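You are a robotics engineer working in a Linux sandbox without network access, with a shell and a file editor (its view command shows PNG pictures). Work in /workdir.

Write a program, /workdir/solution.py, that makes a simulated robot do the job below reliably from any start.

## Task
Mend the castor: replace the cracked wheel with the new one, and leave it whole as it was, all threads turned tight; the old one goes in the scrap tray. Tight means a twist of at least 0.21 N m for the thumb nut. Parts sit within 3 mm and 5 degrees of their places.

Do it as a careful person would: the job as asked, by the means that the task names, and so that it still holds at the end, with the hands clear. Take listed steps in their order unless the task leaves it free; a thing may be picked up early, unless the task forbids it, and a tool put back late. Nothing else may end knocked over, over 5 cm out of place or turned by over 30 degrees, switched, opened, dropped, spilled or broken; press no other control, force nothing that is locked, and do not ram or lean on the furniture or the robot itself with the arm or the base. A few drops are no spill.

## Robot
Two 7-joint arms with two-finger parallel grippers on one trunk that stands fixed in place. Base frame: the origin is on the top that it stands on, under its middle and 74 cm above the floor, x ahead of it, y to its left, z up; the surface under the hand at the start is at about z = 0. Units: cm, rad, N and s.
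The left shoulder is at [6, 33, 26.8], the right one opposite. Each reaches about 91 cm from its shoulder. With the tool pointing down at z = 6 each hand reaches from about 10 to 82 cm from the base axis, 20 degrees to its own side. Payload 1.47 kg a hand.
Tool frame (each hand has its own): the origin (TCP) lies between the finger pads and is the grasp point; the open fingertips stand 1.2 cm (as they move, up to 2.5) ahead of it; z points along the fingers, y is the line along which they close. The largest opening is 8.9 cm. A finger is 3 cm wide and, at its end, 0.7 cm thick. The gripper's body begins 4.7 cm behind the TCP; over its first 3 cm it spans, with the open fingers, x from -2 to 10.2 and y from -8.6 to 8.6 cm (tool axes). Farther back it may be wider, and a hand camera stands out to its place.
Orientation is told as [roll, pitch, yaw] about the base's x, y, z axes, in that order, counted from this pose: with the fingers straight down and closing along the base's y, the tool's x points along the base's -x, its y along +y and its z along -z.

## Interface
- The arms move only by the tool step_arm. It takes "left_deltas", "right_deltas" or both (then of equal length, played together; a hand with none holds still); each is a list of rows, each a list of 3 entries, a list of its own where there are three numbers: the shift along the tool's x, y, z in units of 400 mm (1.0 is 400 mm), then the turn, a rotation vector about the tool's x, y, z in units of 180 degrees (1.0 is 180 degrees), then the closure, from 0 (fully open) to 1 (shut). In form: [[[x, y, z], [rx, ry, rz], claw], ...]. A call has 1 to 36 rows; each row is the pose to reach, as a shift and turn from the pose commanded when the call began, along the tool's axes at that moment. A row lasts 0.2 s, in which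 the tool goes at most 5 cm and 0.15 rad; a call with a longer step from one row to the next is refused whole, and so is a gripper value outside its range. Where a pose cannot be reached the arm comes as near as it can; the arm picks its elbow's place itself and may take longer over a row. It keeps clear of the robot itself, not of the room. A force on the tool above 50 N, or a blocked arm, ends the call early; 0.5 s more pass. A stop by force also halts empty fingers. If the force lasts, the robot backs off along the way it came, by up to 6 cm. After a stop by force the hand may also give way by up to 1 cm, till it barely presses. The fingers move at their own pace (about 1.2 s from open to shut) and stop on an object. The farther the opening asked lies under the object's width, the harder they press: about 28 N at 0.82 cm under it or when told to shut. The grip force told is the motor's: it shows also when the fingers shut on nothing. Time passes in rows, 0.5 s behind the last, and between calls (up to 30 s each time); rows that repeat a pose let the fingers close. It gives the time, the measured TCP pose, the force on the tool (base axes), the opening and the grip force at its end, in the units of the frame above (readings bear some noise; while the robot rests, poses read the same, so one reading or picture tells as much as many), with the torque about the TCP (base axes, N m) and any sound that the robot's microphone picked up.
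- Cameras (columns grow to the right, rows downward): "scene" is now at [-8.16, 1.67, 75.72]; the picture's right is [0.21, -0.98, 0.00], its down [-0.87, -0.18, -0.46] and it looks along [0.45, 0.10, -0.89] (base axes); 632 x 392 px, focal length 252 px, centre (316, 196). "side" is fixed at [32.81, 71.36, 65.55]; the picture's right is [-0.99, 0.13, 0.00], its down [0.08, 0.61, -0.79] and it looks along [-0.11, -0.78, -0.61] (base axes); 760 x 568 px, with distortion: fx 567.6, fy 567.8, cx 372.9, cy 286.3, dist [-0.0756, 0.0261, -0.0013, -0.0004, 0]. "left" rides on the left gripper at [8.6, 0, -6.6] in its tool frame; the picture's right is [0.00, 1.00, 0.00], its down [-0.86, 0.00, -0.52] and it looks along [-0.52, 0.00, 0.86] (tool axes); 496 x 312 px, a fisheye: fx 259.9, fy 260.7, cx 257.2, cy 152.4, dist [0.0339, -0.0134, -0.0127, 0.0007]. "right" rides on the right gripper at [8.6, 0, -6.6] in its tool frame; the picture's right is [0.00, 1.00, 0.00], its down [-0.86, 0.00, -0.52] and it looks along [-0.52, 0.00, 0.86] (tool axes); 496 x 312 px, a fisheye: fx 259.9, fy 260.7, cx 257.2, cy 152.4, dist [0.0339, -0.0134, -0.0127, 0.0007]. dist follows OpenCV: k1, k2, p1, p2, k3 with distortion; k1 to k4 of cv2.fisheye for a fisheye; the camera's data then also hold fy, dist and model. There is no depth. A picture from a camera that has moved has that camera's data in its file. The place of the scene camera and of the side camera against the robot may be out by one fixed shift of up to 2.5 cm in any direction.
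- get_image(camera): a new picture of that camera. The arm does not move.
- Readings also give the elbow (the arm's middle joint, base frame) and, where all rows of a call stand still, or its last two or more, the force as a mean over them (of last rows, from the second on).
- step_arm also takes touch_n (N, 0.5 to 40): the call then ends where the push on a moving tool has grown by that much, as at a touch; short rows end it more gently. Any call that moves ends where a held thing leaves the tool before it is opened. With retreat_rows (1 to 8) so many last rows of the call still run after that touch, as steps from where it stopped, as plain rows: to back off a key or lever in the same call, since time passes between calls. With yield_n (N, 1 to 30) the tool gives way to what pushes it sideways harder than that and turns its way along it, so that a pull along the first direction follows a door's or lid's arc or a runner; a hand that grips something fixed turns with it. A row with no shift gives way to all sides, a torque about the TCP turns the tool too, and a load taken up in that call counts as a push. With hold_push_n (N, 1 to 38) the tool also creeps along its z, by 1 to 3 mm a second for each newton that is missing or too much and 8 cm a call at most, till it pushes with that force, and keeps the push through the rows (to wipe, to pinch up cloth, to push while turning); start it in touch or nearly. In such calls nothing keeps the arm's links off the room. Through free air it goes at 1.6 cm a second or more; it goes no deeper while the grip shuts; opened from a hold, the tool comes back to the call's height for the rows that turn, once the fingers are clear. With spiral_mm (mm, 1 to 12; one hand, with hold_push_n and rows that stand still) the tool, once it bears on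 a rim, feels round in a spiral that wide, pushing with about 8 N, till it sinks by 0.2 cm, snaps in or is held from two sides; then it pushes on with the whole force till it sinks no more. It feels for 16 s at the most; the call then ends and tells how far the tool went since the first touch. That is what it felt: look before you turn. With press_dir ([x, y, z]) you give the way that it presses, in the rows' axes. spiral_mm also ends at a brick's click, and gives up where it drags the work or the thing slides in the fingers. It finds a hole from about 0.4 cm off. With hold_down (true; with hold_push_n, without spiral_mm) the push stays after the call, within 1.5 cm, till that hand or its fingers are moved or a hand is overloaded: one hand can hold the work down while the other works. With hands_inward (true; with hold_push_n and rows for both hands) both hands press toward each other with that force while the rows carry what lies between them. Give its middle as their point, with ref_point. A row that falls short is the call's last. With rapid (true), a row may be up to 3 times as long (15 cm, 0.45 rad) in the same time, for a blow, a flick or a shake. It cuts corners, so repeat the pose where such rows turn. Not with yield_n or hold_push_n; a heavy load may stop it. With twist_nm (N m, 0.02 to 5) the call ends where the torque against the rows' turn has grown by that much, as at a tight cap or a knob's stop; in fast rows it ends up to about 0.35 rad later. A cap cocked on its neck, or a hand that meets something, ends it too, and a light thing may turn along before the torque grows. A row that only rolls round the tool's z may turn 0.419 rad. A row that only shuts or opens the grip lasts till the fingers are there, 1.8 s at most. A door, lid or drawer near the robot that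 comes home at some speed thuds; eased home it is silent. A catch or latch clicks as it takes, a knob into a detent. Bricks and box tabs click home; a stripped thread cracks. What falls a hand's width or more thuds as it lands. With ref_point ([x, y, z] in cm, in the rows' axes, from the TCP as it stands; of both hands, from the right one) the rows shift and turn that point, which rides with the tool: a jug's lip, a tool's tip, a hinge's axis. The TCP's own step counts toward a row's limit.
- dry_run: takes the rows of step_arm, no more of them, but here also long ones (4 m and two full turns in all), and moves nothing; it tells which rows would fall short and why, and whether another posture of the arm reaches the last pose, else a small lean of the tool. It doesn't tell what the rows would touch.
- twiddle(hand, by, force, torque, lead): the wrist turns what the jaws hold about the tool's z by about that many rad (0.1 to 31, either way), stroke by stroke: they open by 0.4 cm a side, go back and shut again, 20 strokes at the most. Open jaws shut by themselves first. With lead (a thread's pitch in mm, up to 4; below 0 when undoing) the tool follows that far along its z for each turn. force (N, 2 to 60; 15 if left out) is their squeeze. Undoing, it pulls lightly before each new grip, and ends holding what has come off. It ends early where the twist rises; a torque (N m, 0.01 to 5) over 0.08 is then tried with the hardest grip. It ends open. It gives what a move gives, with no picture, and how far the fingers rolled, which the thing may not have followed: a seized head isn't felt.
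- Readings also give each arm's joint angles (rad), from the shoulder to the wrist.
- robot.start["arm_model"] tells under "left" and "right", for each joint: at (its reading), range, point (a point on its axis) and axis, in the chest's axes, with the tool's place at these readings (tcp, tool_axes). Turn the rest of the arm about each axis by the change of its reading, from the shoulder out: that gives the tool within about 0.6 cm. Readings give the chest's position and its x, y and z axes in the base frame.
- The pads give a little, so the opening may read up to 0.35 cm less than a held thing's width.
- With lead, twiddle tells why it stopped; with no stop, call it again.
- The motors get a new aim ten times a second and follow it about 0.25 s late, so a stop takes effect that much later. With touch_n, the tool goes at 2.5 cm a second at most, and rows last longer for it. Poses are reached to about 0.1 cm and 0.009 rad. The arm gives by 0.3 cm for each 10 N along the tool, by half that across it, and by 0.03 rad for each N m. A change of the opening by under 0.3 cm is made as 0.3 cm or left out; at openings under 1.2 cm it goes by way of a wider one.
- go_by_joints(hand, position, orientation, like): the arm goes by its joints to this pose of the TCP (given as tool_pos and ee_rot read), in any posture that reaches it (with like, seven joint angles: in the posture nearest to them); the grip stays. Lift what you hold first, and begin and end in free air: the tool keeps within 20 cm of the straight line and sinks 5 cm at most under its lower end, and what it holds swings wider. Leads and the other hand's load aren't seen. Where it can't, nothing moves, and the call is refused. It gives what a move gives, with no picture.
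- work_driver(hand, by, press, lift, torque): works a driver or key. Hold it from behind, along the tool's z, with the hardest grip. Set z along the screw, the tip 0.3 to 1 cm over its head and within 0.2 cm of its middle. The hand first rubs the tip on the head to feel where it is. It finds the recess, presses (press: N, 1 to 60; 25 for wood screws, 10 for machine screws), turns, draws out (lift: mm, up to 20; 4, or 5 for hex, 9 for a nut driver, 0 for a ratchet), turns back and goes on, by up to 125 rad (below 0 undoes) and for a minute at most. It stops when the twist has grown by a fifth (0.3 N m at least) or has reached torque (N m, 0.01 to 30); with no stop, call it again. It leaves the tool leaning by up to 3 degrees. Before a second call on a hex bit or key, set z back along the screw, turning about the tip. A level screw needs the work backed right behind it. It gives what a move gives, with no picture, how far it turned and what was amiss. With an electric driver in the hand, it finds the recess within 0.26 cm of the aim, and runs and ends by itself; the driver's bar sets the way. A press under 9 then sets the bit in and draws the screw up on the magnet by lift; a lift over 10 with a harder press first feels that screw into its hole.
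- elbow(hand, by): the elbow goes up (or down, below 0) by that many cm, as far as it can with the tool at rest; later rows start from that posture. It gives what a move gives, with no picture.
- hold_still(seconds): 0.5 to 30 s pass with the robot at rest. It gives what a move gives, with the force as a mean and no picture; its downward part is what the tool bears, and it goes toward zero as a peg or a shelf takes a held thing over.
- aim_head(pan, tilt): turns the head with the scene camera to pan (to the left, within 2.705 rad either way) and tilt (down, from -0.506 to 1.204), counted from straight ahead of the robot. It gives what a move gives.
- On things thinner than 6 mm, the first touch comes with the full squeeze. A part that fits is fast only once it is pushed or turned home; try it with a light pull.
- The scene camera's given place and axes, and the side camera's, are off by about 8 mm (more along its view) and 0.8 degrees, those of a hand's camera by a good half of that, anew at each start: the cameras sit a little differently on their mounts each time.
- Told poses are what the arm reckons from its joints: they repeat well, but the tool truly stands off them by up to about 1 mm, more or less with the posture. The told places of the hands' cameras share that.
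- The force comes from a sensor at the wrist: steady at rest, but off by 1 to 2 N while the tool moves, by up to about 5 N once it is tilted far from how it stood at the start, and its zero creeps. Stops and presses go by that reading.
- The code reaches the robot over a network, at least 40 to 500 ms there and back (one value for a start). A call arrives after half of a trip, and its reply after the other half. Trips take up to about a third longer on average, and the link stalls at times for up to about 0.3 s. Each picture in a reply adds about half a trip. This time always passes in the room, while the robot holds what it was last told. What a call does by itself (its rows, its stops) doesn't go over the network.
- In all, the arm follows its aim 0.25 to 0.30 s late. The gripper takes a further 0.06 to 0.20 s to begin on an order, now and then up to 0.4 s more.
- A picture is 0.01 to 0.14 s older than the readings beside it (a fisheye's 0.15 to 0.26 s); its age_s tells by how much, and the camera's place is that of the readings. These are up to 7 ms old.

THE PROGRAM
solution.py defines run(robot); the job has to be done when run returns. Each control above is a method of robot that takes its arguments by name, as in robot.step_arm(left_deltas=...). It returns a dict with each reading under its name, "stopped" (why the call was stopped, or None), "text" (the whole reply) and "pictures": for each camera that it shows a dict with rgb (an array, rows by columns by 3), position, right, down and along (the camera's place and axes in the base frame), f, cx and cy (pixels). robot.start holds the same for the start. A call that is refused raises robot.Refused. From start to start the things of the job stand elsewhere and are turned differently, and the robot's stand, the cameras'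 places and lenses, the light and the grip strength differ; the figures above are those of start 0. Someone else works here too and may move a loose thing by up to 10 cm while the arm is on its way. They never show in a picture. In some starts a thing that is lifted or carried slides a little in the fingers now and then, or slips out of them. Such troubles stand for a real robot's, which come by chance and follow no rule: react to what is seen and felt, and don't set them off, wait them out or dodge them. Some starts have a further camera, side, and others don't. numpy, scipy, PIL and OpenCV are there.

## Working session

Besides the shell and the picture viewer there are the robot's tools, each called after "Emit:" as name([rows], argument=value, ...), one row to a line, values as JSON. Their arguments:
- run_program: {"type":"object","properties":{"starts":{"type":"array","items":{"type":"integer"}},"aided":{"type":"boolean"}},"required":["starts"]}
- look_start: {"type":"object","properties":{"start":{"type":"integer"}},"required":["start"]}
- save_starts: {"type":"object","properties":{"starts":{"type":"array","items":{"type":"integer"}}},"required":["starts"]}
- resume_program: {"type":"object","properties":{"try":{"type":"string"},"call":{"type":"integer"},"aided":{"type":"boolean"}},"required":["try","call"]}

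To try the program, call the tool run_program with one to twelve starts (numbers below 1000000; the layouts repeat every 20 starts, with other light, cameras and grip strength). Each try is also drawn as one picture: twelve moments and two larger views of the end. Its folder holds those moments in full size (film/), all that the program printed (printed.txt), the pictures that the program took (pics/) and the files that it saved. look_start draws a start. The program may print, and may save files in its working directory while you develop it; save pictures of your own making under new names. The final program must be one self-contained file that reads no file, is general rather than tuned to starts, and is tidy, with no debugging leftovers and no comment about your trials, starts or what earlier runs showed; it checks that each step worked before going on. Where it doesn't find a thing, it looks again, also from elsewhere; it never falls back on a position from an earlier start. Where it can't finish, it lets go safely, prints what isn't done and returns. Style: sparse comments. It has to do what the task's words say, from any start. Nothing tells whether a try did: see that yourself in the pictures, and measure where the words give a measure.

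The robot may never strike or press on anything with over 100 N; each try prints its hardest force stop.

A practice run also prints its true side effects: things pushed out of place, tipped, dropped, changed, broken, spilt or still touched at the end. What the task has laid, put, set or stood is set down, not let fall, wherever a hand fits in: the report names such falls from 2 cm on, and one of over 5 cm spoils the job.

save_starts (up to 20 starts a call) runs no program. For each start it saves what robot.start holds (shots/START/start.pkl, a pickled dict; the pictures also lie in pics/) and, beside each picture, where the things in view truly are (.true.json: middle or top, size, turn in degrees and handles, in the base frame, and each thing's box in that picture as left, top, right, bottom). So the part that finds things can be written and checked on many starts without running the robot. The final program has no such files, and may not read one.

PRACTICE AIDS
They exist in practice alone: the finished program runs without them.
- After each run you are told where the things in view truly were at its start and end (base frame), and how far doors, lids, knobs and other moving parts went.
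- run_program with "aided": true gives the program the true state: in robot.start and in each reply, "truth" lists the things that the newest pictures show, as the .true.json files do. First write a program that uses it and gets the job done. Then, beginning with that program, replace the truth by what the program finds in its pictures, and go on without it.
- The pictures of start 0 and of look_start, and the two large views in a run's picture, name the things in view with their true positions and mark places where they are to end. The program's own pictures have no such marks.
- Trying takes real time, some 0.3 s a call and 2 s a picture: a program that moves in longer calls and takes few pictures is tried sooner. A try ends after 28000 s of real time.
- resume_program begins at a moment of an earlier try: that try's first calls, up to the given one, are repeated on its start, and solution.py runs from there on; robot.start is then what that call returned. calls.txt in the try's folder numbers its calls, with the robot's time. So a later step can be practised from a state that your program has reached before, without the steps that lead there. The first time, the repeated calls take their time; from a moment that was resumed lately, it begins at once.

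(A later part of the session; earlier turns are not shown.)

```bash
cd /workdir && cat dev/job.py
```

```text
SURVEY = (((42, 28), 40, 1.0), ((30, 8), 40, 0.0), ((28, -18), 40, 0.0), ((36, -4), 40, 2.6))
SECOND_SURVEY = (((45, -18), 34, 2.0), ((24, -20), 34, 1.2), ((26, 2), 34, 1.0), ((50, 12), 34, 0.0), ((40, 42), 34, 2.4))
MIDDLE = np.array([38.0, 0.0])
WRISTS = np.arange(-13, 14) * np.pi / 16
TILTS = (0, 0.25, 0.5, 0.72, 0.95, -0.3, -0.55)
FLAT_TILT, BACK_TILT, SLIGHT_TILT = 0.78, -0.6, -0.36
LOOKS = {CAP: cap_look, NUT: nut_look, GUARD: guard_look, WHEEL: wheel_look, OLD_WHEEL: wheel_look}
SURE = {CAP: 0.58, NUT: 0.58, GUARD: 0.42, WHEEL: 0.55, OLD_WHEEL: 0.55}


class Job:
    def __init__(self, robot):
        self.robot, self.arm = robot, Arm(robot)
        self.eye = self.bench = self.axle = self.yaw = None
        self.strokes, self.astray, self.missed = 0, {}, []

    # Moving

    def way_to(self, goal):
        """A clear way on which the hand spins only while upright, so that the wrist does not turn over."""
        arm = self.arm
        corners = [arm.pose, arm.unwound(goal)]
        spin = corners[1][3] - corners[0][3] - wrap(bearing(goal) - bearing(arm.pos))
        if abs(spin) > 0.3 and max(abs(arm.tilt), abs(goal[4])) > 0.1 and not arm.holding:
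            place, yaw = (arm.pos, arm.yaw) if abs(arm.tilt) <= abs(goal[4]) else (goal, corners[1][3] - spin)
            corners[1:1] = at(place, place[2], yaw), at(place, place[2], yaw + spin)
        return self.bench.route(corners, arm.span, arm.holding)

    def travel(self, goal, rest=2):
        arm = self.arm
        ways = self.bench.carrying_routes(arm.pose, arm.unwound(goal), arm.holding)[:5] if arm.holding else []
        way = next((way for way in ways if arm.reaches(way)), None)
        arm.follow(self.way_to(goal) if way is None else way, rest=rest)
        if arm.askew and not arm.holding:
            arm.follow(self.way_to(HOME))
            arm.straighten()
            arm.follow(self.way_to(goal), rest=rest)

    def reaches(self, poses):
        return self.arm.reaches([*self.way_to(raised(poses[0], 3)), *map(self.arm.unwound, poses)])

    def choose(self, plans):
        """The cheapest of some (cost, poses) that the arm gets through."""
        for _ in range(min(len(plans), 16)):
            plans.sort(key=lambda plan: plan[0])
            poses = plans.pop(0)[1]
            if self.reaches(poses):
                return poses
            plans = [(cost + 1.5 * (len(other) == len(poses) and np.abs((other[-1] - poses[-1])[3:] * [1, 4]).sum() < 0.7), other)
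                     for cost, other in plans]
        raise Trouble('a place is out of reach')

    # Looking

    def survey(self, stations):
        arm, views = self.arm, []
        arm.height(max(arm.pos[2], HOME[2]))
        if arm.reaches([arm.unwound(HOME)]):
            arm.go(HOME)
        arm.straighten()
        for station in stations:
            arm.go(at(*station, 0.3), rest=2)
            views.append(arm.view())
        return views

    def calibrate(self, axle):
        views = []
        self.arm.go(at(axle, 36, easy_yaw(axle) + 0.8))
        for wrist, z in ((0.8, 26), (2.36, 17.5), (0.79, 17.5), (-0.79, 17.5), (-2.36, 17.5), (-0.6, 23)):
            self.arm.go(at(axle, z, easy_yaw(axle) + wrist), rest=2)
            views.append(self.arm.view())
        self.axle, misfit = self.eye.calibrate(views, axle)
        if misfit > 0.8 or np.linalg.norm(self.axle - axle) > 2.5:
            raise Trouble('the axle is not clearly seen')

    def look_round(self):
        self.arm.last = park_right(self.robot)
        views = []
        for stations in (SURVEY, SECOND_SURVEY):
            views += self.survey(stations)
            eye = self.eye = self.eye or Eye(views)
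            if self.axle is None:
                axle, score = eye.find(views, castor_look, MIDDLE, 45, 0.4)
                if score < 0.25:
                    continue
                self.calibrate(axle)
            wheel, wheel_score = eye.find(views, wheel_look, MIDDLE, 55, 0.4,
                                          allowed=lambda cells: np.linalg.norm(cells - self.axle, axis=-1) > 10)
            tray, turn, tray_score = eye.find_tray(views, MIDDLE, 55)
            if wheel_score > 0.6 and tray_score > 0.4:
                self.bench = Bench(eye, views, self.axle, wheel, tray, turn)
                self.yaw = self.axle_yaw()
                return
        raise Trouble('the castor, the new wheel or the tray is not to be seen')

    def axle_yaw(self):
        """The yaw for work on the axle that keeps the hand farthest from tall things."""
        def cost(wrist):
            pose = at(self.axle, 16.5, easy_yaw(self.axle) + wrist)
            return abs(wrist + 0.6) - min(self.bench.hand_room([pose], GUARD.width), 9)
        return easy_yaw(self.axle) + min(WRISTS, key=cost)

    def views_round(self, place, z):
        """Views of a place from four sides, or from as near it as the arm gets."""
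        self.arm.set_gap(FULL_GAP)
        inward, views = (MIDDLE - place) / max(np.linalg.norm(MIDDLE - place), 1), []
        wrists = np.array([-2.36, -0.79, 0.79, 2.36]) * (1 if self.arm.wrist < 0 else -1)
        for over in place + np.outer((0, 6, 12, 20), inward):
            for wrist in wrists:
                pose = at(over, z, easy_yaw(over) + wrist)
                way = self.way_to(pose)
                if within_reach(way[-1]) and self.arm.reaches(way):
                    self.travel(pose)
                    views.append(self.arm.view())
            if len(views) > 2:
                break
        return views

    def sweep(self, views, part, centre, half, step, floors, tried=(), look=None):
        """The likeliest place of a part, the height of its underside there, and a score."""
        hits = [(*self.eye.find(views, look or LOOKS[part], centre, half, step, floor,
                                lambda cells: self.bench.likely(part, cells, floor, tried)), floor) for floor in floors]
        place, score, floor = max(hits, key=lambda hit: hit[1])
        return place, floor, score

    def confirm(self, part, place, floor, tried):
        """From near by: a part's place, the height of its underside and, of a wheel, its axis; or None."""
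        if part in WHEELS:
            middle, axis, score = self.eye.find_wheel(self.views_round(place, floor + 17), np.r_[place, floor + RIM_HEIGHT])
            buried = middle[2] + 1 < self.bench.surface(middle[None, :2], -0.6, part)[0] < TALL
            return (middle[:2], middle[2] - part.height / 2, axis) if score > SURE[part] and not buried else None
        place, floor, score = self.sweep(self.views_round(place, floor + 11), part, place, 2.5, 0.12,
                                         floor + np.arange(-8, 9) * 0.3, tried)
        return (place, floor, UP) if score > SURE[part] else None

    def locate(self, part, tried):
        """Looks for a part round where it last was and then everywhere, and checks each find."""
        last = self.astray[part]
        for stations in (None, SURVEY, SECOND_SURVEY):
            views = self.survey(stations) if stations else self.views_round(last, 22)
            for _ in range(3):
                place, floor, score = self.sweep(views, part, *((MIDDLE, 58, 0.3) if stations else (last, 32, 0.25)),
                                                 (0.0, 2.2, 7.5, 10.1, part.lands), tried, red_look if part in WHEELS else None)
                if score < 0.7 * SURE[part]:
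                    break
                if found := self.confirm(part, place, floor, tried):
                    return found
                tried.append(place)
        raise Trouble(f'the {part.name} is not to be found')

    # Taking up and setting down

    def grips(self, part, place, floor=0.0, axis=UP, centre=False):
        """The best pose to take a part with; to centre it, after one across that, if there is room."""
        plans, yaws = [], easy_yaw(place) + WRISTS
        leans, cants = np.transpose([slant(axis, yaw) for yaw in yaws])
        costs = 0.1 * np.abs(WRISTS + 0.6) + 5 * cants
        costs += sum(3 * np.cos(yaws - pose[3]) ** 4 for pose in self.missed if np.linalg.norm(pose[:2] - place) < 5)
        for tilt in TILTS:
            poses = [grip_pose(part, place, floor, yaw, tilt, lean) for yaw, lean in zip(yaws, leans)]
            rooms = [min(self.bench.hand_room([pose, backed(pose, 2), backed(pose, 4)], part.opening, part), 2.0)
                     if within_reach(pose) and cant < 0.25 and -0.65 < tilt - lean < 1.15 else -9
                     for pose, lean, cant in zip(poses, leans, cants)]
            for k, pose in enumerate(poses):
                cost = costs[k] + 2 * (tilt != 0) + (tilt - leans[k]) ** 2
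                if rooms[k] > -2.5:
                    plans.append((cost - rooms[k] - 2 * min(rooms[k] - 0.3, 0), [pose]))
                for first in (k - 8, k + 8) if centre and tilt == 0 else ():
                    if 0 <= first < len(poses) and (room := min(rooms[min(k, first):max(k, first) + 1])) > 0.5:
                        plans.append((cost + 0.05 * abs(WRISTS[first]) - room - 1.6, [poses[first], pose]))
        return self.choose(plans)

    def grasp(self, part, pose):
        """Lowers the open fingers round a part and shuts them; tells whether it is between them."""
        arm = self.arm
        if arm.go(pose, step=0.5, touch=7):
            return False
        arm.settle(pose, within=0.06)
        return arm.shut(part)

    def pick(self, part):
        """Takes a part that stands on the table."""
        arm = self.arm
        for _ in range(3):
            place = self.bench.places[part]
            poses = self.grips(part, place, centre=part is not OLD_WHEEL)
            arm.set_gap(part.opening)
            self.travel(raised(poses[0], 5.5))
            seen, _, score = self.sweep([arm.view()], part, place, 3, 0.08, [0.0])
            if 0.25 < score < 0.65:
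                seen, _, score = self.sweep(self.views_round(place, 10), part, place, 3, 0.08, [0.0])
                arm.set_gap(part.opening)
                self.travel(raised(poses[0], 5.5))
            if score < 0.58:
                break
            self.bench.places[part] = seen
            if np.linalg.norm(seen - place) > 1.2:
                continue
            for pose in poses + np.r_[seen - place, 0, 0, 0]:
                if arm.holding:
                    arm.open(part.opening)
                    arm.go(raised(pose, 0.4))
                if not self.grasp(part, pose):
                    self.missed.append(pose)
                    break
            if arm.holding:
                del self.bench.places[part]
                return
            arm.open(part.opening)
        raise Astray(f'the {part.name} is not as it was left')

    def set_down(self, part, place, floor=0.0):
        """Stands the held part on a place, with as little turning of the hand as the room allows."""
        arm = self.arm
        tilt = arm.tilt * (abs(arm.tilt) > 0.1)
        poses = [grip_pose(part, place, floor, easy_yaw(place) + wrist, tilt) for wrist in WRISTS]
        pose, = self.choose([(abs(arm.unwound(pose)[3] - arm.yaw) - 2 * min(self.bench.hand_room([pose], part.opening, part), 2.5),
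                              [pose]) for pose in poses if within_reach(pose)])
        self.travel(raised(pose, 1.5), rest=0)
        if not arm.go(raised(pose, -0.9), step=0.15, touch=2.5):
            raise Trouble(f'the {part.name} met no table')
        arm.open(part.opening)
        self.bench.places[part] = np.array(place)
        arm.height(arm.pos[2] + 4, step=1.5)

    # Getting back a part that has fallen or been moved

    def grab(self, part, place, floor, axis=UP):
        """Takes a part however it lies; tells whether it came."""
        arm = self.arm
        pose, = self.grips(part, place, floor, axis)
        arm.set_gap(part.opening)
        self.travel(raised(backed(pose, 4), 5 * (part.radius > 4)))
        if not arm.go(backed(pose, 4), step=1.0, touch=7) and arm.go(pose, step=0.3, touch=4):
            arm.nudge(UP * 0.2)
        stuck = not arm.shut(part, any_way=True) or arm.go(backed(arm.pose, 2.5), step=0.4, touch=10)
        if not stuck and np.linalg.norm(place - self.axle) < part.radius:
            stuck = arm.height(max(arm.pos[2], STUD_TOP + part.grip + 0.8), step=0.4, touch=12)
        if stuck:
            self.missed.append(pose)
            arm.open(part.opening)
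            arm.go(backed(pose, 4), step=1.5)
        return not stuck

    def tilting_place(self, part, near, tilt):
        """A place with room to tilt the hand this far, in the plane of the arm."""
        plans = []
        for place, crowding in self.bench.roomy_spots(part, near, 150):
            poses = [grip_pose(part, place, 0.0, easy_yaw(place), angle) for angle in (0.0, tilt)]
            room = min(self.bench.hand_room(poses, part.opening, part), 5)
            if room > 1.5 and all(map(within_reach, poses)):
                cramp = max(42 + 6 * tilt - np.linalg.norm(place - SHOULDER), 0)
                plans.append((0.06 * np.linalg.norm(place - near) + crowding + 0.3 * cramp - 0.5 * room, poses))
        return self.choose(plans)[0][:2]

    def inspect(self, part, place):
        """Where a small part lies on the table and which way its top points, or None."""
        views = self.views_round(place, 4.0)
        place, _, score = self.sweep(views, part, place, 5, 0.1, (-0.3, 0.0, 0.3, part.radius - part.height / 2))
        place, axis, fit = self.eye.find_pose(views, part, place)
        return (place, axis) if score > 0.7 * SURE[part] and fit > 2.2 else None

    def turn_part(self, part, place, axis):
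        """Takes the part at one tilt of the hand and sets it down at another, or first lines it up for that."""
        arm, inverted = self.arm, axis[2] < -0.9
        wrist = 0.0 if inverted else wrap(np.arctan2(-axis[1], -axis[0]) - easy_yaw(place))
        wrist = wrap(2 * wrist) / 2 if part is GUARD else wrist
        yaw = easy_yaw(place) + np.clip(wrist, -WRIST_LIMIT, WRIST_LIMIT)
        first, second = (FLAT_TILT, BACK_TILT) if inverted else (SLIGHT_TILT, FLAT_TILT)
        take = grip_pose(part, place, -0.1, yaw, first)
        if abs(wrist) < 0.45 and self.bench.hand_room([take], part.opening, part) > 0.5 and self.reaches([take]):
            spot = self.tilting_place(part, place, second)
        else:
            spot, take, second = self.tilting_place(part, place, first), grip_pose(part, place, -0.1, yaw), 0.0
        arm.set_gap(part.opening)
        self.travel(at(place, 6, yaw), rest=0)
        arm.go(raised(take, 3), rest=1)
        if arm.go(take, step=0.2, touch=3):
            arm.nudge(UP * 0.2)
        if not arm.shut(part, any_way=True):
            spot = place
        else:
            arm.follow([raised(arm.pose, 2), at(place, 5, arm.yaw)], step=1.5)
            self.travel(at(spot, 5, easy_yaw(spot)), rest=0)
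            arm.go(at(spot - second * heading(easy_yaw(spot)), 4.6, easy_yaw(spot), second))
            arm.height(1.2, step=0.15, touch=2.5)
        arm.open(part.opening)
        arm.follow([raised(arm.pose, 4), at(arm.pos, 7, arm.yaw)], step=1.5)
        return spot

    def stand_up(self, part, spot):
        """Turns a small part on the open table until its top is up."""
        for _ in range(12):
            found = self.inspect(part, spot)
            if found is None:
                raise Astray(f'the {part.name} has rolled away')
            self.bench.places[part], axis = found
            if axis[2] > 0.9:
                return
            spot = self.bench.places[part] = self.turn_part(part, *found)
        raise Trouble(f'the {part.name} does not stand up')

    def level(self, part, skew):
        """Carries a wheel that hangs askew to a roomy place, and tilts the hand there to set it down flat."""
        arm = self.arm
        arm.holding = dangling(part)
        spot = self.tilting_place(part, arm.pos[:2], skew)
        self.travel(at(arm.pos, arm.pos[2], arm.yaw), rest=0)
        self.travel(at(spot, 12, easy_yaw(spot)), rest=0)
        arm.go(raised(grip_pose(part, spot, 0.0, easy_yaw(spot), skew), 6))
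        arm.holding = part
        self.set_down(part, spot)
        return self.bench.places.pop(part)

    def recover_wheel(self, part, place, floor, axis):
        """Takes a wheel by its hub or, if that is underneath, by its tyre; tells whether it is ready to be carried on."""
        if axis[2] > 0.98 and floor < 0.5 and self.bench.surface(place[None], part.radius - 0.5, part)[0] == 0:
            self.bench.places[part] = place
            return True
        if axis[2] < -0.3 and part is WHEEL:
            raise Trouble('the new wheel lies upside down')
        held, axis = (UPTURNED, -axis) if axis[2] < -0.3 else (part, axis)
        if not self.grab(held, place, floor, axis):
            return False
        skew = self.arm.tilt - slant(axis, self.arm.yaw)[0]
        if part is OLD_WHEEL and max(abs(skew), abs(skew - self.arm.tilt)) < 0.33:
            return True
        self.astray[part] = self.level(held, skew)
        return False

    def recover_small(self, part, place, floor):
        """Leaves a part upright on the open table; tells whether that worked."""
        surface = self.bench.surface(place[None], part.radius, part)[0]
        if surface == 0 and floor < 0.7:
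            found = self.inspect(part, place)
            if found and found[1][2] > 0.9:
                self.bench.places[part] = found[0]
                return True
            place, floor = found[0] if found else place, 0.0
        elif floor < surface + 0.7 < PLATE_HEIGHT + 1:
            floor = self.bench.surface(place[None], 1.0, part)[0]
        spot = self.tilting_place(part, place, SLIGHT_TILT)
        if not self.grab(part, place, max(floor, 0.0)):
            return False
        self.arm.holding = dangling(part)
        self.set_down(part, spot)
        self.stand_up(part, spot)
        return True

    def retrieve(self, part):
        """Leaves a lost part at a known place on the table, or in the fingers."""
        tried = []
        for attempt in range(9):
            place, floor, axis = self.locate(part, tried)
            if np.linalg.norm(place - self.axle) < 0.6 and abs(floor - part.lands) < 0.7:
                done = self.grab(part, self.axle, part.lands)
            elif part in WHEELS:
                done = self.recover_wheel(part, place, floor, axis)
            else:
                done = self.recover_small(part, place, floor)
            if done:
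                return
            if attempt % 3 == 2 and part not in WHEELS:
                tried.append(place)
        raise Trouble(f'the {part.name} could not be taken')

    # Taking apart

    def on_axle(self, z, yaw=None):
        return at(self.axle, z, self.yaw if yaw is None else yaw)

    def grip_on_axle(self, part, yaw=None):
        self.arm.set_gap(part.opening)
        self.travel(self.on_axle(17.5, yaw))
        if not self.grasp(part, self.on_axle(part.seat + part.grip, yaw)):
            raise Trouble(f'the {part.name} is not on the axle')

    def feel_axle(self):
        """Shut on the fixed cap, the fingers draw the hand onto the axle along their line."""
        arm, z = self.arm, CAP.seat + CAP.grip
        self.grip_on_axle(CAP, self.yaw - np.copysign(np.pi / 2, wrap(self.yaw - easy_yaw(self.axle))))
        for again in (True, False):
            arm.nudge()
            line = arm.rot[:2, 1]
            self.axle = self.axle + line * ((arm.pos[:2] - self.axle) @ line)
            if again:
                arm.open(CAP.opening)
                arm.go(self.on_axle(z))
                self.grasp(CAP, self.on_axle(z))

    def pull_cap(self):
        arm = self.arm
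        for _ in range(22):
            arm.nudge(UP * 0.1)
            if arm.heard('pop'):
                arm.nudge()
                return
        raise Trouble('the cap does not come off')

    def held_fast(self):
        """A light pull on the part in the fingers; if it is loose, it stays lifted a little."""
        arm, z = self.arm, self.arm.pos[2]
        for count in range(1, 9):
            arm.nudge(UP * 0.12)
            if arm.force[2] < arm.idle_force - 3:
                arm.nudge(UP * -0.12 * count)
                return True
            if arm.pos[2] > z + 0.35:
                break
        return False

    def regrip_nut(self, wrist, z):
        arm = self.arm
        arm.open(NUT.opening)
        arm.play(arm.roll_rows(arm.wrist - wrist))
        arm.settle(self.on_axle(z, arm.yaw))
        if not arm.shut(NUT):
            raise Trouble('the nut is not between the fingers')

    def unscrew(self):
        arm, z = self.arm, NUT.seat + NUT.grip
        self.grip_on_axle(NUT, easy_yaw(self.axle) - 2.7)
        for stroke in range(1, 13):
            self.strokes = max(self.strokes, stroke)
            angle = WRIST_LIMIT - arm.wrist
            rise = angle / (2 * np.pi) * PITCH
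            arm.play(arm.roll_rows(-angle, -rise))
            if arm.stopped:
                raise Trouble('the nut does not turn')
            if not self.held_fast() and self.lift_off(NUT):
                return
            z = min(z + rise, NUT.lands + NUT.grip)
            self.regrip_nut(-WRIST_LIMIT, z)
        raise Trouble('the nut does not come off')

    def lift_off(self, part):
        """Lifts the held part clear of the stud; tells whether it came."""
        return not self.arm.go(self.on_axle(STUD_TOP + part.grip + 0.8, self.arm.yaw), step=0.4, touch=12)

    def take_off(self, part):
        if part is NUT:
            self.unscrew()
        else:
            if part is CAP:
                self.feel_axle()
                self.pull_cap()
            else:
                self.grip_on_axle(part)
            if not self.lift_off(part):
                raise Trouble(f'the {part.name} does not come off')
        self.bench.fitted.discard(part)

    def take(self, part):
        """Gets a part into the fingers from wherever it is."""
        if part in self.astray:
            self.retrieve(part)
            del self.astray[part]
        if part in self.bench.places:
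            self.pick(part)
        elif not self.arm.holding:
            self.take_off(part)

    def carry(self, part, deliver):
        """Takes a part and delivers it, until that has worked."""
        for _ in range(9):
            try:
                self.take(part)
                if deliver():
                    return
            except Astray:
                self.bench.places.pop(part, None)
                self.bench.fitted.discard(part)
                self.astray[part] = self.arm.pos[:2]
                self.arm.open(part.opening)
        raise Trouble(f'the {part.name} could not be brought to its place')

    def park(self, part):
        def deliver():
            self.set_down(part, place)
            return True
        place = self.bench.free_spot(part, self.yaw)
        self.carry(part, deliver)

    def find_tray(self, empty=True):
        bench, arm = self.bench, self.arm
        self.travel(at(bench.tray, 28, easy_yaw(bench.tray) - 0.6, 0.3))
        views = [arm.view()]
        tray, turn, score = self.eye.find_tray(views, bench.tray, 13, empty)
        for stations in (SURVEY, SECOND_SURVEY):
            if score < 0.35:
                views = self.survey(stations)
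                tray, turn, score = self.eye.find_tray(views, bench.tray, 25, empty)
        if score < 0.35:
            raise Trouble('the tray is not to be found')
        bench.tray, bench.tray_turn = tray, turn
        return views

    def scrap(self):
        def deliver():
            self.set_down(self.arm.holding, self.bench.tray, TRAY_FLOOR)
            views = self.find_tray(empty=False)
            if self.eye.find(views, red_look, self.bench.tray, 3, 0.2, TRAY_FLOOR)[1] < 0.9:
                raise Astray('the cracked wheel is not in the tray')
            return True
        self.find_tray()
        self.carry(OLD_WHEEL, deliver)

    # Putting together

    def slide_on(self, part):
        """Lowers the held part over the stud; tells whether it went all the way."""
        arm, over, goal = self.arm, self.on_axle(STUD_TOP + part.grip + 1.2), part.lands + part.grip
        self.travel(over, rest=0)
        arm.go(over)
        arm.settle(over)
        for _ in range(4):
            arm.go(at(arm.pos, goal - 0.7, self.yaw), step=0.15, touch=3)
            if arm.pos[2] < goal + 0.45:
                return True
            arm.play([arm.row()] * 4, hold_push_n=8, spiral_mm=5)
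            if arm.pos[2] < goal + 0.45:
                return True
        return False

    def put_on(self, part):
        def deliver():
            if abs(self.arm.tilt) < 0.1 and self.slide_on(part):
                return True
            self.set_down(part, self.bench.free_spot(part, self.yaw))
            return False
        self.carry(part, deliver)
        self.bench.fitted.add(part)
        self.arm.open(part.opening)

    def fit(self, part):
        self.put_on(part)
        self.arm.height(17.5, step=1.5)

    def screw_on(self):
        arm, z, threaded = self.arm, NUT.lands + NUT.grip, False
        self.put_on(NUT)
        for stroke in range(14):
            self.regrip_nut(WRIST_LIMIT, z)
            step = 0.25 if stroke < self.strokes - 1 else 0.05
            while arm.wrist > 0.1 - WRIST_LIMIT:
                angle, wrist = min(arm.wrist + WRIST_LIMIT, 35 * step), arm.wrist
                arm.play(arm.roll_rows(angle, angle / (2 * np.pi) * PITCH, step), twist_nm=0.14)
                z -= (wrist - arm.wrist) / (2 * np.pi) * PITCH
                if arm.stopped and self.tighten():
                    arm.open(NUT.opening)
                    arm.height(17.5, step=1.5)
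                    return
            z = max(z, NUT.seat + NUT.grip - 0.1)
            threaded = threaded or self.held_fast()
            if stroke == 3 and not threaded:
                raise Trouble('the nut does not take the thread')
        raise Trouble('the nut does not get tight')

    def tighten(self):
        """Turns on in small steps; tells whether the twist has reached its mark."""
        arm = self.arm
        for _ in range(30):
            if arm.wrist < -WRIST_LIMIT - 0.1:
                break
            arm.nudge(turn=0.025)
            if arm.twist > TIGHT:
                return True
        return False

    def press_cap(self):
        arm = self.arm
        self.fit(CAP)
        arm.shut()
        arm.settle(self.on_axle(17))
        if not arm.go(self.on_axle(15.6), step=0.1, touch=2.5):
            raise Trouble('the cap is not on the stud')
        for _ in range(26):
            arm.nudge(np.r_[np.clip(self.axle - arm.pos[:2], -0.1, 0.1), -0.1])
            if arm.heard('snap') or arm.force[2] > 44:
                break
        snapped = arm.heard('snap')
        arm.height(20, step=1)
        if not snapped:
            raise Trouble('the cap does not snap on')

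    def clear_away(self):
        arm = self.arm
        arm.open(min(arm.gap + 2.5, FULL_GAP))
        arm.height(max(arm.pos[2], 34))


def run(robot):
    job = Job(robot)
    steps = [('find the castor', job.look_round),
             ('pull off the cap', lambda: job.park(CAP)),
             ('undo the nut', lambda: job.park(NUT)),
             ('take off the guard', lambda: job.park(GUARD)),
             ('put the cracked wheel in the tray', job.scrap),
             ('fit the new wheel', lambda: job.fit(WHEEL)),
             ('fit the guard', lambda: job.fit(GUARD)),
             ('tighten the nut', job.screw_on),
             ('press on the cap', job.press_cap)]
    try:
        while steps:
            steps[0][1]()
            steps.pop(0)
        print('The castor is mended.')
    except (Trouble, robot.Refused) as trouble:
        print(f'Stopped: {trouble}. Not done: {"; ".join(name for name, _ in steps)}.')
    job.clear_away()
```

```bash
cd /workdir && cat dev/vision.py dev/bench.py
```

```text
# Tones are log(red/green), log(blue/green) and log(green), less those of the table.
def ramp(value, low, high):
    return np.clip((value - low) / (high - low), 0, 1)


def red(tones):
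    return ramp(tones[..., 0], 0.18, 0.45) * ramp(tones[..., 1], -0.5, -0.3)


def redness(tones):
    return np.exp(tones[..., 2]) * (np.exp(tones[..., 0]) - 1)


def yellow(tones):
    return ramp(tones[..., 1] - 0.5 * np.clip(tones[..., 2], 0, 0.6), -0.3, -0.6) * ramp(tones[..., 0], 0.8, 0.55)


def black(tones):
    return ramp(tones[..., 2] - 2 * np.minimum(tones[..., 1], 0.2), -0.5, -0.8) * ramp(np.abs(tones[..., 0]), 0.25, 0.15)


def pale(tones):
    return ramp(tones[..., 1], 0.06, 0.12) * ramp(tones[..., 1], 0.4, 0.3) * ramp(tones[..., 2], -0.6, -0.3)


def bare(tones):
    return (ramp(np.abs(tones[..., 0]), 0.13, 0.08) * ramp(tones[..., 1], 0.12, 0.08)
            * ramp(tones[..., 1], -0.35, -0.25) * ramp(tones[..., 2], -1.1, -0.85))


def whitish(tones):
    shade = tones[..., 2] - cv2.blur(tones[..., 2], (61, 61))
    return np.clip(tones[..., 1], -0.05, 0.22) * ramp(tones[..., 1], 0.42, 0.3) * ramp(shade, -0.45, -0.15) / 0.16


def light(tones):
    return tones[..., 2]


def edgy(tones):
    return ramp(np.hypot(*np.gradient(tones[..., 2])), 0.02, 0.07)


def seam(tones):
    soft = cv2.GaussianBlur(tones, (0, 0), 1.0)
    return ramp(3 * np.hypot(*np.gradient(soft[..., 1])) + np.hypot(*np.gradient(soft[..., 2])), 0.025, 0.05)


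def blue(tones):
    return ramp(tones[..., 1], 0.35, 0.55)


def grid(centre, half, step):
    line = np.arange(-round(half / step), round(half / step) + 1) * step
    return np.stack(np.meshgrid(centre[0] + line, centre[1] + line, indexing='ij'), -1)


class View:
    """A picture of the hand camera, with the fingers blanked out."""

    def __init__(self, picture, pos, rot, gap):
        self.picture, self.layers = picture, {}
        self.origin = np.array(picture['position'], float)
        self.axes = np.array([picture['right'], picture['down'], picture['along']], float)
        logs = np.log(cv2.GaussianBlur(picture['rgb'].astype(np.float32), (0, 0), 0.8) + 4)
        self.tones = np.dstack([logs[..., 0] - logs[..., 1], logs[..., 2] - logs[..., 1], logs[..., 1]])
        rows, columns = np.indices(logs.shape[:2])
        self.clear = (np.hypot(columns - picture['cx'], rows - picture['cy']) < 1.0 * picture['f']).astype(np.float32)
        tip = tip_reach(gap) + 0.7
        for side in (-1, 1):
            corners = np.array([(x, side * (gap / 2 + y), z) for x in (-2.0, 2.2)
                                for y, z in ((-0.6, tip), (1.6, tip), (-0.6, -3.5), (5.5, -3.5))])
            outline = self.pixels(pos + corners @ rot.T, np.zeros(6))
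            cv2.fillConvexPoly(self.clear, cv2.convexHull(outline.astype(np.int32)), 0)

    def pixels(self, points, mount):
        local = ((points - self.origin) @ self.axes.T - mount[:3]) @ Rotation.from_rotvec(mount[3:]).as_matrix()
        across = np.hypot(local[..., 0], local[..., 1]) + 1e-9
        angle = np.minimum(np.arctan2(across, local[..., 2]), 1.3)
        bent = angle * np.polyval([*self.picture['dist'][::-1], 1], angle ** 2) / across
        return (local[..., :2] * bent[..., None] * [self.picture['f'], self.picture['fy']]
                + [self.picture['cx'], self.picture['cy']])


class Eye:
    """Finds things in views. It learns the table's colour and how the camera sits on the hand."""

    def __init__(self, views):
        self.mount = np.zeros(6)
        tones = np.concatenate([view.tones[view.clear > 0][::7] for view in views])
        self.table = np.median(tones, 0)
        for _ in range(8):
            self.table = np.median(tones[np.hypot(*(tones - self.table)[:, :2].T) < 0.07], 0)

    def sample(self, view, colour, points):
        """A colour's strength at these points, and where they can be seen."""
        if colour not in view.layers:
            view.layers[colour] = colour(view.tones - self.table).astype(np.float32)
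        where = view.pixels(points, self.mount).astype(np.float32)
        return (cv2.remap(view.layers[colour], where, None, cv2.INTER_LINEAR),
                cv2.remap(view.clear, where, None, cv2.INTER_LINEAR) > 0.99)

    def plan(self, views, colour, cells, z):
        """A colour seen from above on the plane at height z; steep rays count most."""
        total, weight = np.zeros((2,) + cells.shape[:2], np.float32)
        for view in views:
            values, seen = self.sample(view, colour, lifted(cells, z))
            slope = np.linalg.norm(cells - view.origin[:2], axis=-1) / (view.origin[2] - z)
            share = seen / (1 + slope ** 2) ** 4
            total, weight = total + share * values, weight + share
        return (total / np.maximum(weight, 1e-9)).astype(np.float32), (weight > 0).astype(np.float32)

    def rings(self, views, cells):
        """Gives a function for the mean of a colour on a ring round each cell."""
        step = cells[1, 0, 0] - cells[0, 0, 0]

        def ring(colour, z, inner, outer):
            values, seen = self.plan(views, colour, cells, z)
            radius = np.linalg.norm(grid((0, 0), outer + step, step), axis=-1)
            kernel = ramp(radius, outer + step / 2, outer - step / 2) * ramp(radius, inner - step / 2, inner + step / 2)
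            kernel = (kernel / kernel.sum()).astype(np.float32)
            total, share = (cv2.filter2D(v, -1, kernel, borderType=cv2.BORDER_CONSTANT) for v in (values, seen))
            return total / np.maximum(share, 0.7)
        return ring

    def find(self, views, look, centre, half, step, floor=0.0, allowed=lambda cells: True):
        """The best place within a square for a look that stands at this height, and its score from 0 to 1."""
        cells = grid(centre, half + 7, step)
        score = look(self.rings(views, cells), floor) * (np.abs(cells - centre).max(-1) <= half) * allowed(cells)
        best = cells[np.unravel_index(score.argmax(), score.shape)]
        weight = np.maximum(score - 0.8 * score.max(), 0) * (np.linalg.norm(cells - best, axis=-1) < 1.5) + 1e-12
        return (cells * weight[..., None]).sum((0, 1)) / weight.sum(), float(score.max())

    def find_tray(self, views, centre, half, empty=True):
        """The tray's middle, its turn and a score, from its rim and, while it is empty, its plain floor."""
        step = 0.4
        cells = grid(centre, half + 14, step)
        ring, edges = self.rings(views, cells), self.plan(views, edgy, cells, TRAY_HEIGHT)[0]
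        likely = np.abs(cells - centre).max(-1) <= half
        if empty:
            likely = (likely * ramp(ring(pale, 0.4, 0, 5.5), 0.35, 0.6) * ramp(ring(edgy, 0.4, 0, 5), 0.2, 0.08)
                      * ramp(ring(bare, 0, 12, 14), 0.25, 0.45))
        best = (np.array(centre, float), 0.0, 0.0)
        for turn in np.radians(np.arange(0, 180, 3)):
            outline = ramp(np.abs(outside(grid((0, 0), 12, step), turn, TRAY) + 0.15), 0.6, 0.2)
            score = cv2.filter2D(edges, -1, (outline / outline.sum()).astype(np.float32)) * likely
            if score.max() > best[2]:
                best = (cells[np.unravel_index(score.argmax(), score.shape)], turn, float(score.max()))
        return best

    def find_pose(self, views, part, place):
        """Where a small part lies on the table and which way its top points, from the edges of its faces, and a score."""
        step, profile, axes = SHAPES[part]
        patch, spots, centre = grid((0, 0), 57 * step, step), grid(place, 20 * step, step), np.r_[place, 15 * step]
        scores = np.zeros((len(axes),) + spots.shape[:2])
        for view in views:
            ray, distance = unit(centre - view.origin), np.linalg.norm(centre - view.origin)
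            frame = np.array([unit(np.cross(ray, UP)), np.cross(unit(np.cross(ray, UP)), ray), ray])
            image, seen = self.sample(view, light, centre + patch @ frame[:2])
            edges = edge_field(image, 0.025) * seen[..., None]
            edges -= cv2.GaussianBlur(edges, (0, 0), 3)
            for score, axis in zip(scores, axes):
                across = unit(np.cross(axis, [0.6, 0.64, 0.48]))
                rings = np.array([radius * spokes(32) @ [across, np.cross(axis, across)] + z * axis for radius, z in profile])
                local = rings @ frame.T
                fit = cv2.matchTemplate(edges, sketch(local / (1 + local[..., 2:] / distance) / step), cv2.TM_CCORR)
                where = (lifted(spots, -rings[..., 2].min()) - centre) @ frame[1::-1].T / step + len(fit) // 2
                score += cv2.remap(fit, where.astype(np.float32), None, cv2.INTER_LINEAR) / len(views)
        best, *spot = np.unravel_index(scores.argmax(), scores.shape)
        return spots[tuple(spot)], axes[best], float(scores.max())

    def wheel_fits(self, views, centres, axes):
        """How well the red in the views fits a wheel at each of these middles, with its hub along these axes."""
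        across = np.cross(axes, [0.6, 0.64, 0.48])
        across /= np.linalg.norm(across, axis=1, keepdims=True)
        circles = spokes(12) @ np.stack([across, np.cross(axes, across)], 1)
        fits = np.zeros(len(axes))
        for view in views:
            rays = view.origin - centres
            facing = (rays * axes).sum(1) / np.linalg.norm(rays, axis=1)
            for side, rings in WHEEL_FACES.items():
                for radius, z, weight in rings:
                    values, seen = self.sample(view, red, (centres + z * axes)[:, None] + radius * circles)
                    fits += weight * ramp(side * facing, 0.0, 0.2) * ((values - 0.4) * seen).mean(1) / len(views)
        return fits

    def find_wheel(self, views, near):
        """The middle and the axis of a wheel that lies any way near a point, and a score."""
        random, best = np.random.default_rng(0), []
        for side in np.vstack([UP, -UP, lifted(spokes(5), 0)]):
            elite, spread = np.r_[near, 5 * side][None], 2.0
            for _ in range(12):
                trials = elite[random.integers(len(elite), size=400)] + random.normal(0, spread, (400, 6))
                trials[:, 3:] *= 5 / np.linalg.norm(trials[:, 3:], axis=1, keepdims=True)
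                fits = self.wheel_fits(views, trials[:, :3], trials[:, 3:] / 5)
                elite, spread = trials[np.argsort(fits)[-12:]], 0.74 * spread
            best.append((elite.mean(0)[:3], unit(elite.mean(0)[3:]), float(fits.max())))
        return max(best, key=lambda fit: fit[2])

    def rim(self, view, centre, z):
        """Pixels on the edge between a wheel's red rim and its tyre."""
        rays, radii = spokes(48), RIM + np.arange(-0.9, 0.9, 0.03)
        values, seen = self.sample(view, redness, lifted(centre + rays[:, None] * radii[:, None], z))
        fall = -np.gradient(cv2.GaussianBlur(values, (0, 0), 2, sigmaY=0.01), axis=1)
        good = seen.all(1) & (fall.max(1) > 0.35 * np.percentile(fall.max(1), 75))
        return view.pixels(lifted(centre + rays * radii[fall.argmax(1), None], z), self.mount)[good]

    def calibrate(self, views, axle):
        """Fits the camera's mount and the axle's place to the old wheel's rim, seen from all round."""
        z = WHEEL.seat + RIM_HEIGHT
        places = [self.find([view], castor_look, axle, 2.5, 0.15)[0] for view in views]
        edges = [self.rim(view, place, z) for view, place in zip(views, places)]
        circle = spokes(180)[np.arange(181) % 180]

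        def misfit(values):
            errors = [values[:3] / 0.4, values[3:6] / 0.01, [(values[8] - RIM) / 0.05]]
            for view, pixels in zip(views, edges):
                line = view.pixels(lifted(values[6:8] + values[8] * circle, z), values[:6])
                nearest = np.linalg.norm(pixels[:, None] - line[:-1], axis=-1).argmin(1)
                along, off = line[nearest + 1] - line[nearest], pixels - line[nearest]
                errors.append((along[:, 0] * off[:, 1] - along[:, 1] * off[:, 0]) / np.linalg.norm(along, axis=1))
            return np.concatenate(errors)
        fit = least_squares(misfit, np.r_[self.mount, np.mean(places, 0), RIM], loss='soft_l1', x_scale='jac')
        self.mount = fit.x[:6]
        return fit.x[6:8], float(np.median(np.abs(fit.fun)))


def turned(offsets, turn):
    return offsets @ np.array([[np.cos(turn), -np.sin(turn)], [np.sin(turn), np.cos(turn)]])


def outside(offsets, turn, box):
    """The distance outward from a turned box, given by two corners."""
    local = turned(offsets, turn)
    return np.maximum(box[0] - local, local - box[1]).max(-1)


def edge_field(image, faint):
    """Each pixel's edge direction as a vector at twice its angle, so that dark on light equals light on dark."""
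    down, right = np.gradient(np.atleast_3d(image), axis=(0, 1))
    field = ((right + 1j * down) ** 2).sum(-1)
    field /= np.abs(field) + faint ** 2
    return np.dstack([field.real, field.imag]).astype(np.float32)


def sketch(rings, size=71):
    """The edge field of a turned solid, given by rings of points (row, column, depth) about its middle."""
    image, faces = np.zeros((size, size), np.uint8), np.arange(1, len(rings))
    for face in faces if rings[0, :, 2].mean() > rings[-1, :, 2].mean() else faces[::-1]:
        corners = 16 * (rings[face - 1:face + 1, :, 1::-1].reshape(-1, 2) + size // 2)
        cv2.fillConvexPoly(image, cv2.convexHull(corners.astype(np.int32)), int(face), shift=4)
    return unit(edge_field(cv2.GaussianBlur((image[..., None] == faces).astype(np.float32), (0, 0), 1.0), 0.25))


def rests(slant):
    """The ways that a small part's top can point: up, down, level, and at a slant all round."""
    return np.vstack([UP, -UP, lifted(spokes(24), 0), lifted(spokes(24), slant) / np.hypot(1, slant)])


def wheel_look(ring, z, inner=2.0):
    z += RIM_HEIGHT
    return ring(red, z, inner, RIM - 0.1) * (1 - ring(red, z, RIM + 0.15, 4.9))


def red_look(ring, z):
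    return 1.5 * ring(red, z + RIM_HEIGHT, 0, 3.2)


def castor_look(ring, z):
    return wheel_look(ring, z + WHEEL.seat, 2.9) * ramp(ring(yellow, z + NUT.seat + 1.2, 0, 2.2), 0.01, 0.08)


def guard_look(ring, z):
    return ring(black, z + 0.6, 0.8, 2.5) * (1 - ring(black, z + 0.6, 2.7, 3.6))


def nut_look(ring, z):
    return ring(yellow, z + 1.1, 0.5, 1.5) * (1 - ring(yellow, z + 1.1, 1.7, 2.8))


def cap_look(ring, z):
    contrast = ring(whitish, z + 1.3, 0, 0.8) - ring(whitish, z + 1.3, 1.3, 2.3)
    return np.clip(contrast, 0, 1.2) * ramp(ring(light, z + 1.3, 0, 0.8) - ring(light, z + 1.3, 1.2, 1.9), -0.05, 0.12)


# Rings as (radius, height about the middle, weight of red on it), for the hub's side and the underside.
WHEEL_FACES = {1: ((0.9, 1.8, -0.3), (1.45, 1.4, 0.5), (3.65, 0.4, 0.8), (4.2, 0.5, -0.7)),
               -1: ((2.4, -1.8, 0.4), (3.65, -1.8, 0.7), (4.2, -1.8, -0.7))}
# The size of a pixel in a sketch, the profile as (radius, height about the middle) from the underside up, and the rests.
SHAPES = {CAP: (0.06, ((0, -0.9), (BORE, -0.9), (0.9, -0.9), (0.9, 0.45), (0.45, 0.9), (0, 0.9)), rests(-1.0)),
          NUT: (0.06, ((0, -0.8), (BORE, -0.8), (0.93, -0.8), (0.93, -0.2), (1.5, -0.2), (1.5, 0.8), (BORE, 0.8), (0, 0.8)),
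                rests(0.95)),
          GUARD: (0.1, ((0, -0.5), (BORE, -0.5), (2.5, -0.5), (2.5, 0.5), (BORE, 0.5), (0, 0.5)),
                  np.vstack([UP, lifted(spokes(24), 0)]))}


class Bench:
    """A plan of the table: the castor, the tray and the loose parts; all else that isn't bare counts as tall."""

    def __init__(self, eye, views, axle, wheel, tray, tray_turn):
        self.axle, self.tray, self.tray_turn = axle, tray, tray_turn
        self.fitted, self.places = {OLD_WHEEL, GUARD, NUT, CAP}, {WHEEL: wheel}
        near = grid(axle, 20, 0.5)
        plate = eye.plan(views, blue, near, PLATE_HEIGHT)[0]
        self.turn = max(np.radians(np.arange(0, 360, 2)), key=lambda turn: plate[outside(near - axle, turn, PLATE) < 0].sum())
        cells = self.cells = grid((35, 0), 70, 0.5)
        free = (eye.plan(views, bare, cells, 0)[0] > 0.6) & (eye.plan(views, seam, cells, 0)[0] < 0.5)
        free |= ((outside(cells - axle, self.turn, PLATE) < 2.5) | (np.linalg.norm(cells - wheel, axis=-1) < 7.5)
                 | (outside(cells - tray, tray_turn, TRAY) < 3.5))
        regions = label(free)[0]
        taken = binary_opening(regions != regions[tuple(np.round((axle - cells[0, 0]) / 0.5).astype(int))], np.ones((4, 4)))
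        blobs = label(taken)[0]
        taken &= np.bincount(blobs.ravel())[blobs] > 120
        self.room = 0.5 * (distance_transform_edt(~taken) - distance_transform_edt(taken)) + 0.5

    def solids(self, points, but=None):
        """For each thing, how far outside its outline the points are, and the heights that it spans."""
        offsets, in_tray = points - self.axle, outside(points - self.tray, self.tray_turn, TRAY)
        radius = np.linalg.norm(offsets, axis=-1)
        yield np.full(radius.shape, -9.0), -99, 0.0
        yield map_coordinates(self.room, np.moveaxis(points - self.cells[0, 0], -1, 0) / 0.5, order=1, mode='nearest'), 0, TALL
        yield in_tray, 0, TRAY_FLOOR
        yield np.abs(in_tray) - 0.2, 0, TRAY_HEIGHT
        yield outside(offsets, self.turn, PLATE), 0, PLATE_HEIGHT
        yield outside(offsets, self.turn, FORK), 0, FORK_HEIGHT
        yield radius - 2.6, 0, WHEEL.seat
        yield radius - 0.4, 0, STUD_TOP
        stands = [(part, radius, part.seat) for part in self.fitted]
        stands += [(part, np.linalg.norm(points - place, axis=-1), 0.0) for part, place in self.places.items()]
        for part, distance, floor in stands:
            if part is not but:
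                yield distance - part.radius, floor, floor + min(part.height, TYRE_HEIGHT)
                yield distance - part.width / 2, floor, floor + part.height

    def surface(self, places, margin=0.0, but=None):
        """The height of the highest thing within a margin of each place."""
        return np.max([np.where(distance < margin, top, 0) for distance, _, top in self.solids(places, but)], 0)

    def hand_room(self, poses, gap, but=None):
        """How far sideways the hand stays from anything at its height, in all these poses."""
        points = np.vstack([hand_points(pose, gap) for pose in poses])
        return min(np.where((low - 0.3 < points[:, 2]) & (points[:, 2] < top), distance, 99).min()
                   for distance, low, top in self.solids(points[:, :2], but))

    def profile(self, line, gap, held):
        """The least TCP heights along a line of poses that clear everything, without dips."""
        points = np.array([hand_points(pose, gap) for pose in line])
        if held:
            underside = np.vstack([[(0, 0)], held.radius * spokes(14), held.radius * spokes(7) / 2])
            points = np.hstack([points, [pose[:3] - grip_pose(held, np.zeros(2), 0, *pose[3:])[:3] + lifted(underside, 0)
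                                         for pose in line]])
        margin = 1.4 if held else 2.0
        need = line[:, 2] + (self.surface(points[..., :2], margin, held) + margin - points[..., 2]).max(1)
        need = maximum_filter1d(need, 3, mode='nearest')
        return np.minimum(np.maximum.accumulate(need), np.maximum.accumulate(need[::-1])[::-1])

    def route(self, corners, gap, held=None):
        """A way through poses, ending at the last or at the lowest clear one over it. With a part held it keeps low."""
        line = np.vstack([np.linspace(start, end, 3 + int(np.linalg.norm((end - start) * [0.8, 0.8, 0, 8, 8])))
                          for start, end in zip(corners, corners[1:])])
        need = self.profile(line, gap, held)
        line[:, 2] = need if held else np.maximum(need, line[:, 2])
        line[0, 2] = max(line[0, 2], corners[0][2])
        return np.vstack([line, raised(corners[-1], max(line[-1, 2] - corners[-1][2], 0))])

    def exposure(self, way, held):
        """Grows with a way's length, and much more where the part hangs high or over other things."""
        over, height = self.surface(way[1:, :2], held.radius, held) > 2, way[1:, 2] - held.grip
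        return np.linalg.norm(np.diff(way[:, :3], axis=0), axis=1) @ (0.5 + height ** 2 / 30 + over * (3 + height))

    def carrying_routes(self, start, goal, held):
        """The straight way and ways round one or two corners, the least exposed first."""
        line, detours, ways = (goal - start)[:2], [[]], []
        if np.linalg.norm(line) > 10:
            detours += [[corner] for end in (start, goal) for corner in end[:2] + 16 * spokes(10)]
            detours += [start[:2] + np.outer(shares, line) + side * turned(unit(line), np.pi / 2)
                        for side in (-17, -13.5, -10, 10, 13.5, 17) for shares in ((0, 0.45), (0, 0.6), (0.5, 1), (0.2, 0.8))]
        for corners in detours:
            places = np.array([start[:2], *corners, goal[:2]])
            covered = np.r_[0, np.cumsum(np.linalg.norm(np.diff(places, axis=0), axis=1) + 1e-6)]
            poses = np.c_[places, start[2:] + np.outer(covered / covered[-1], (goal - start)[2:])]
            if all(within_reach(pose) and pose[0] > 12 and np.linalg.norm(pose[:2] - SHOULDER) > 18 for pose in poses[1:-1]):
                ways.append(self.route(poses, held.width, held))
        return sorted(ways, key=lambda way: self.exposure(way, held))

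    def roomy_spots(self, part, near, count):
        """Places with room for the hand all round, the nearest first, and how crowded each still is."""
        cells = self.cells[::6, ::6].reshape(-1, 2)
        crowding = np.maximum(np.abs(np.linalg.norm(cells - SHOULDER, axis=-1) - 46) - 15, 0)
        crowding += np.maximum(20 - cells[:, 0], 0) + np.maximum(22 - np.linalg.norm(cells - SHOULDER * [1, -1], axis=-1), 0)
        for distance, _, top in self.solids(cells, part):
            crowding += (top > 0) * np.maximum((12 if top > 7 else part.radius + 6) - distance, 0)
        order = np.argsort(np.linalg.norm(cells - near, axis=-1) + 10 * crowding)[:count]
        return zip(cells[order], crowding[order])

    def free_spot(self, part, yaw):
        """A roomy place with a short, low way to it from the axle."""
        def cost(spot):
            way = self.route([at(self.axle, 0, yaw), at(spot[0], 0, yaw)], part.width, part)
            return self.exposure(way, part) + 30 * spot[1]
        return min(self.roomy_spots(part, self.axle, 16), key=cost)[0]

    def likely(self, part, cells, floor, tried):
        """How well each cell will do for a fallen part whose underside is at this height."""
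        low, high = self.surface(cells, -0.6, part), self.surface(cells, part.radius, part)
        weight = 1.0 * (low - 1.2 < floor) * (floor < np.where(high < TALL, high, low) + max(part.radius, 1.6))
        wheels = [self.axle if wheel in self.fitted else self.places.get(wheel) for wheel in WHEELS - {part}]
        wheels = [place for place in wheels if place is not None]
        for place in [*tried, *(wheels if part in WHEELS else ())]:
            weight *= np.linalg.norm(cells - place, axis=-1) > part.radius + 0.5
        if part is CAP and floor < 10:
            local = turned(cells - self.axle, self.turn)
            metal = np.linalg.norm(np.abs(local - PLATE.mean(0)) - BOLTS, axis=-1) < 1.3
            metal |= (outside(cells - self.axle, self.turn, FORK) < 0.3) & (np.linalg.norm(local, axis=-1) > 5)
            for place in wheels:
                metal |= np.linalg.norm(cells - place, axis=-1) < 1.6
            weight *= 1 - 0.6 * metal
        return weight
```

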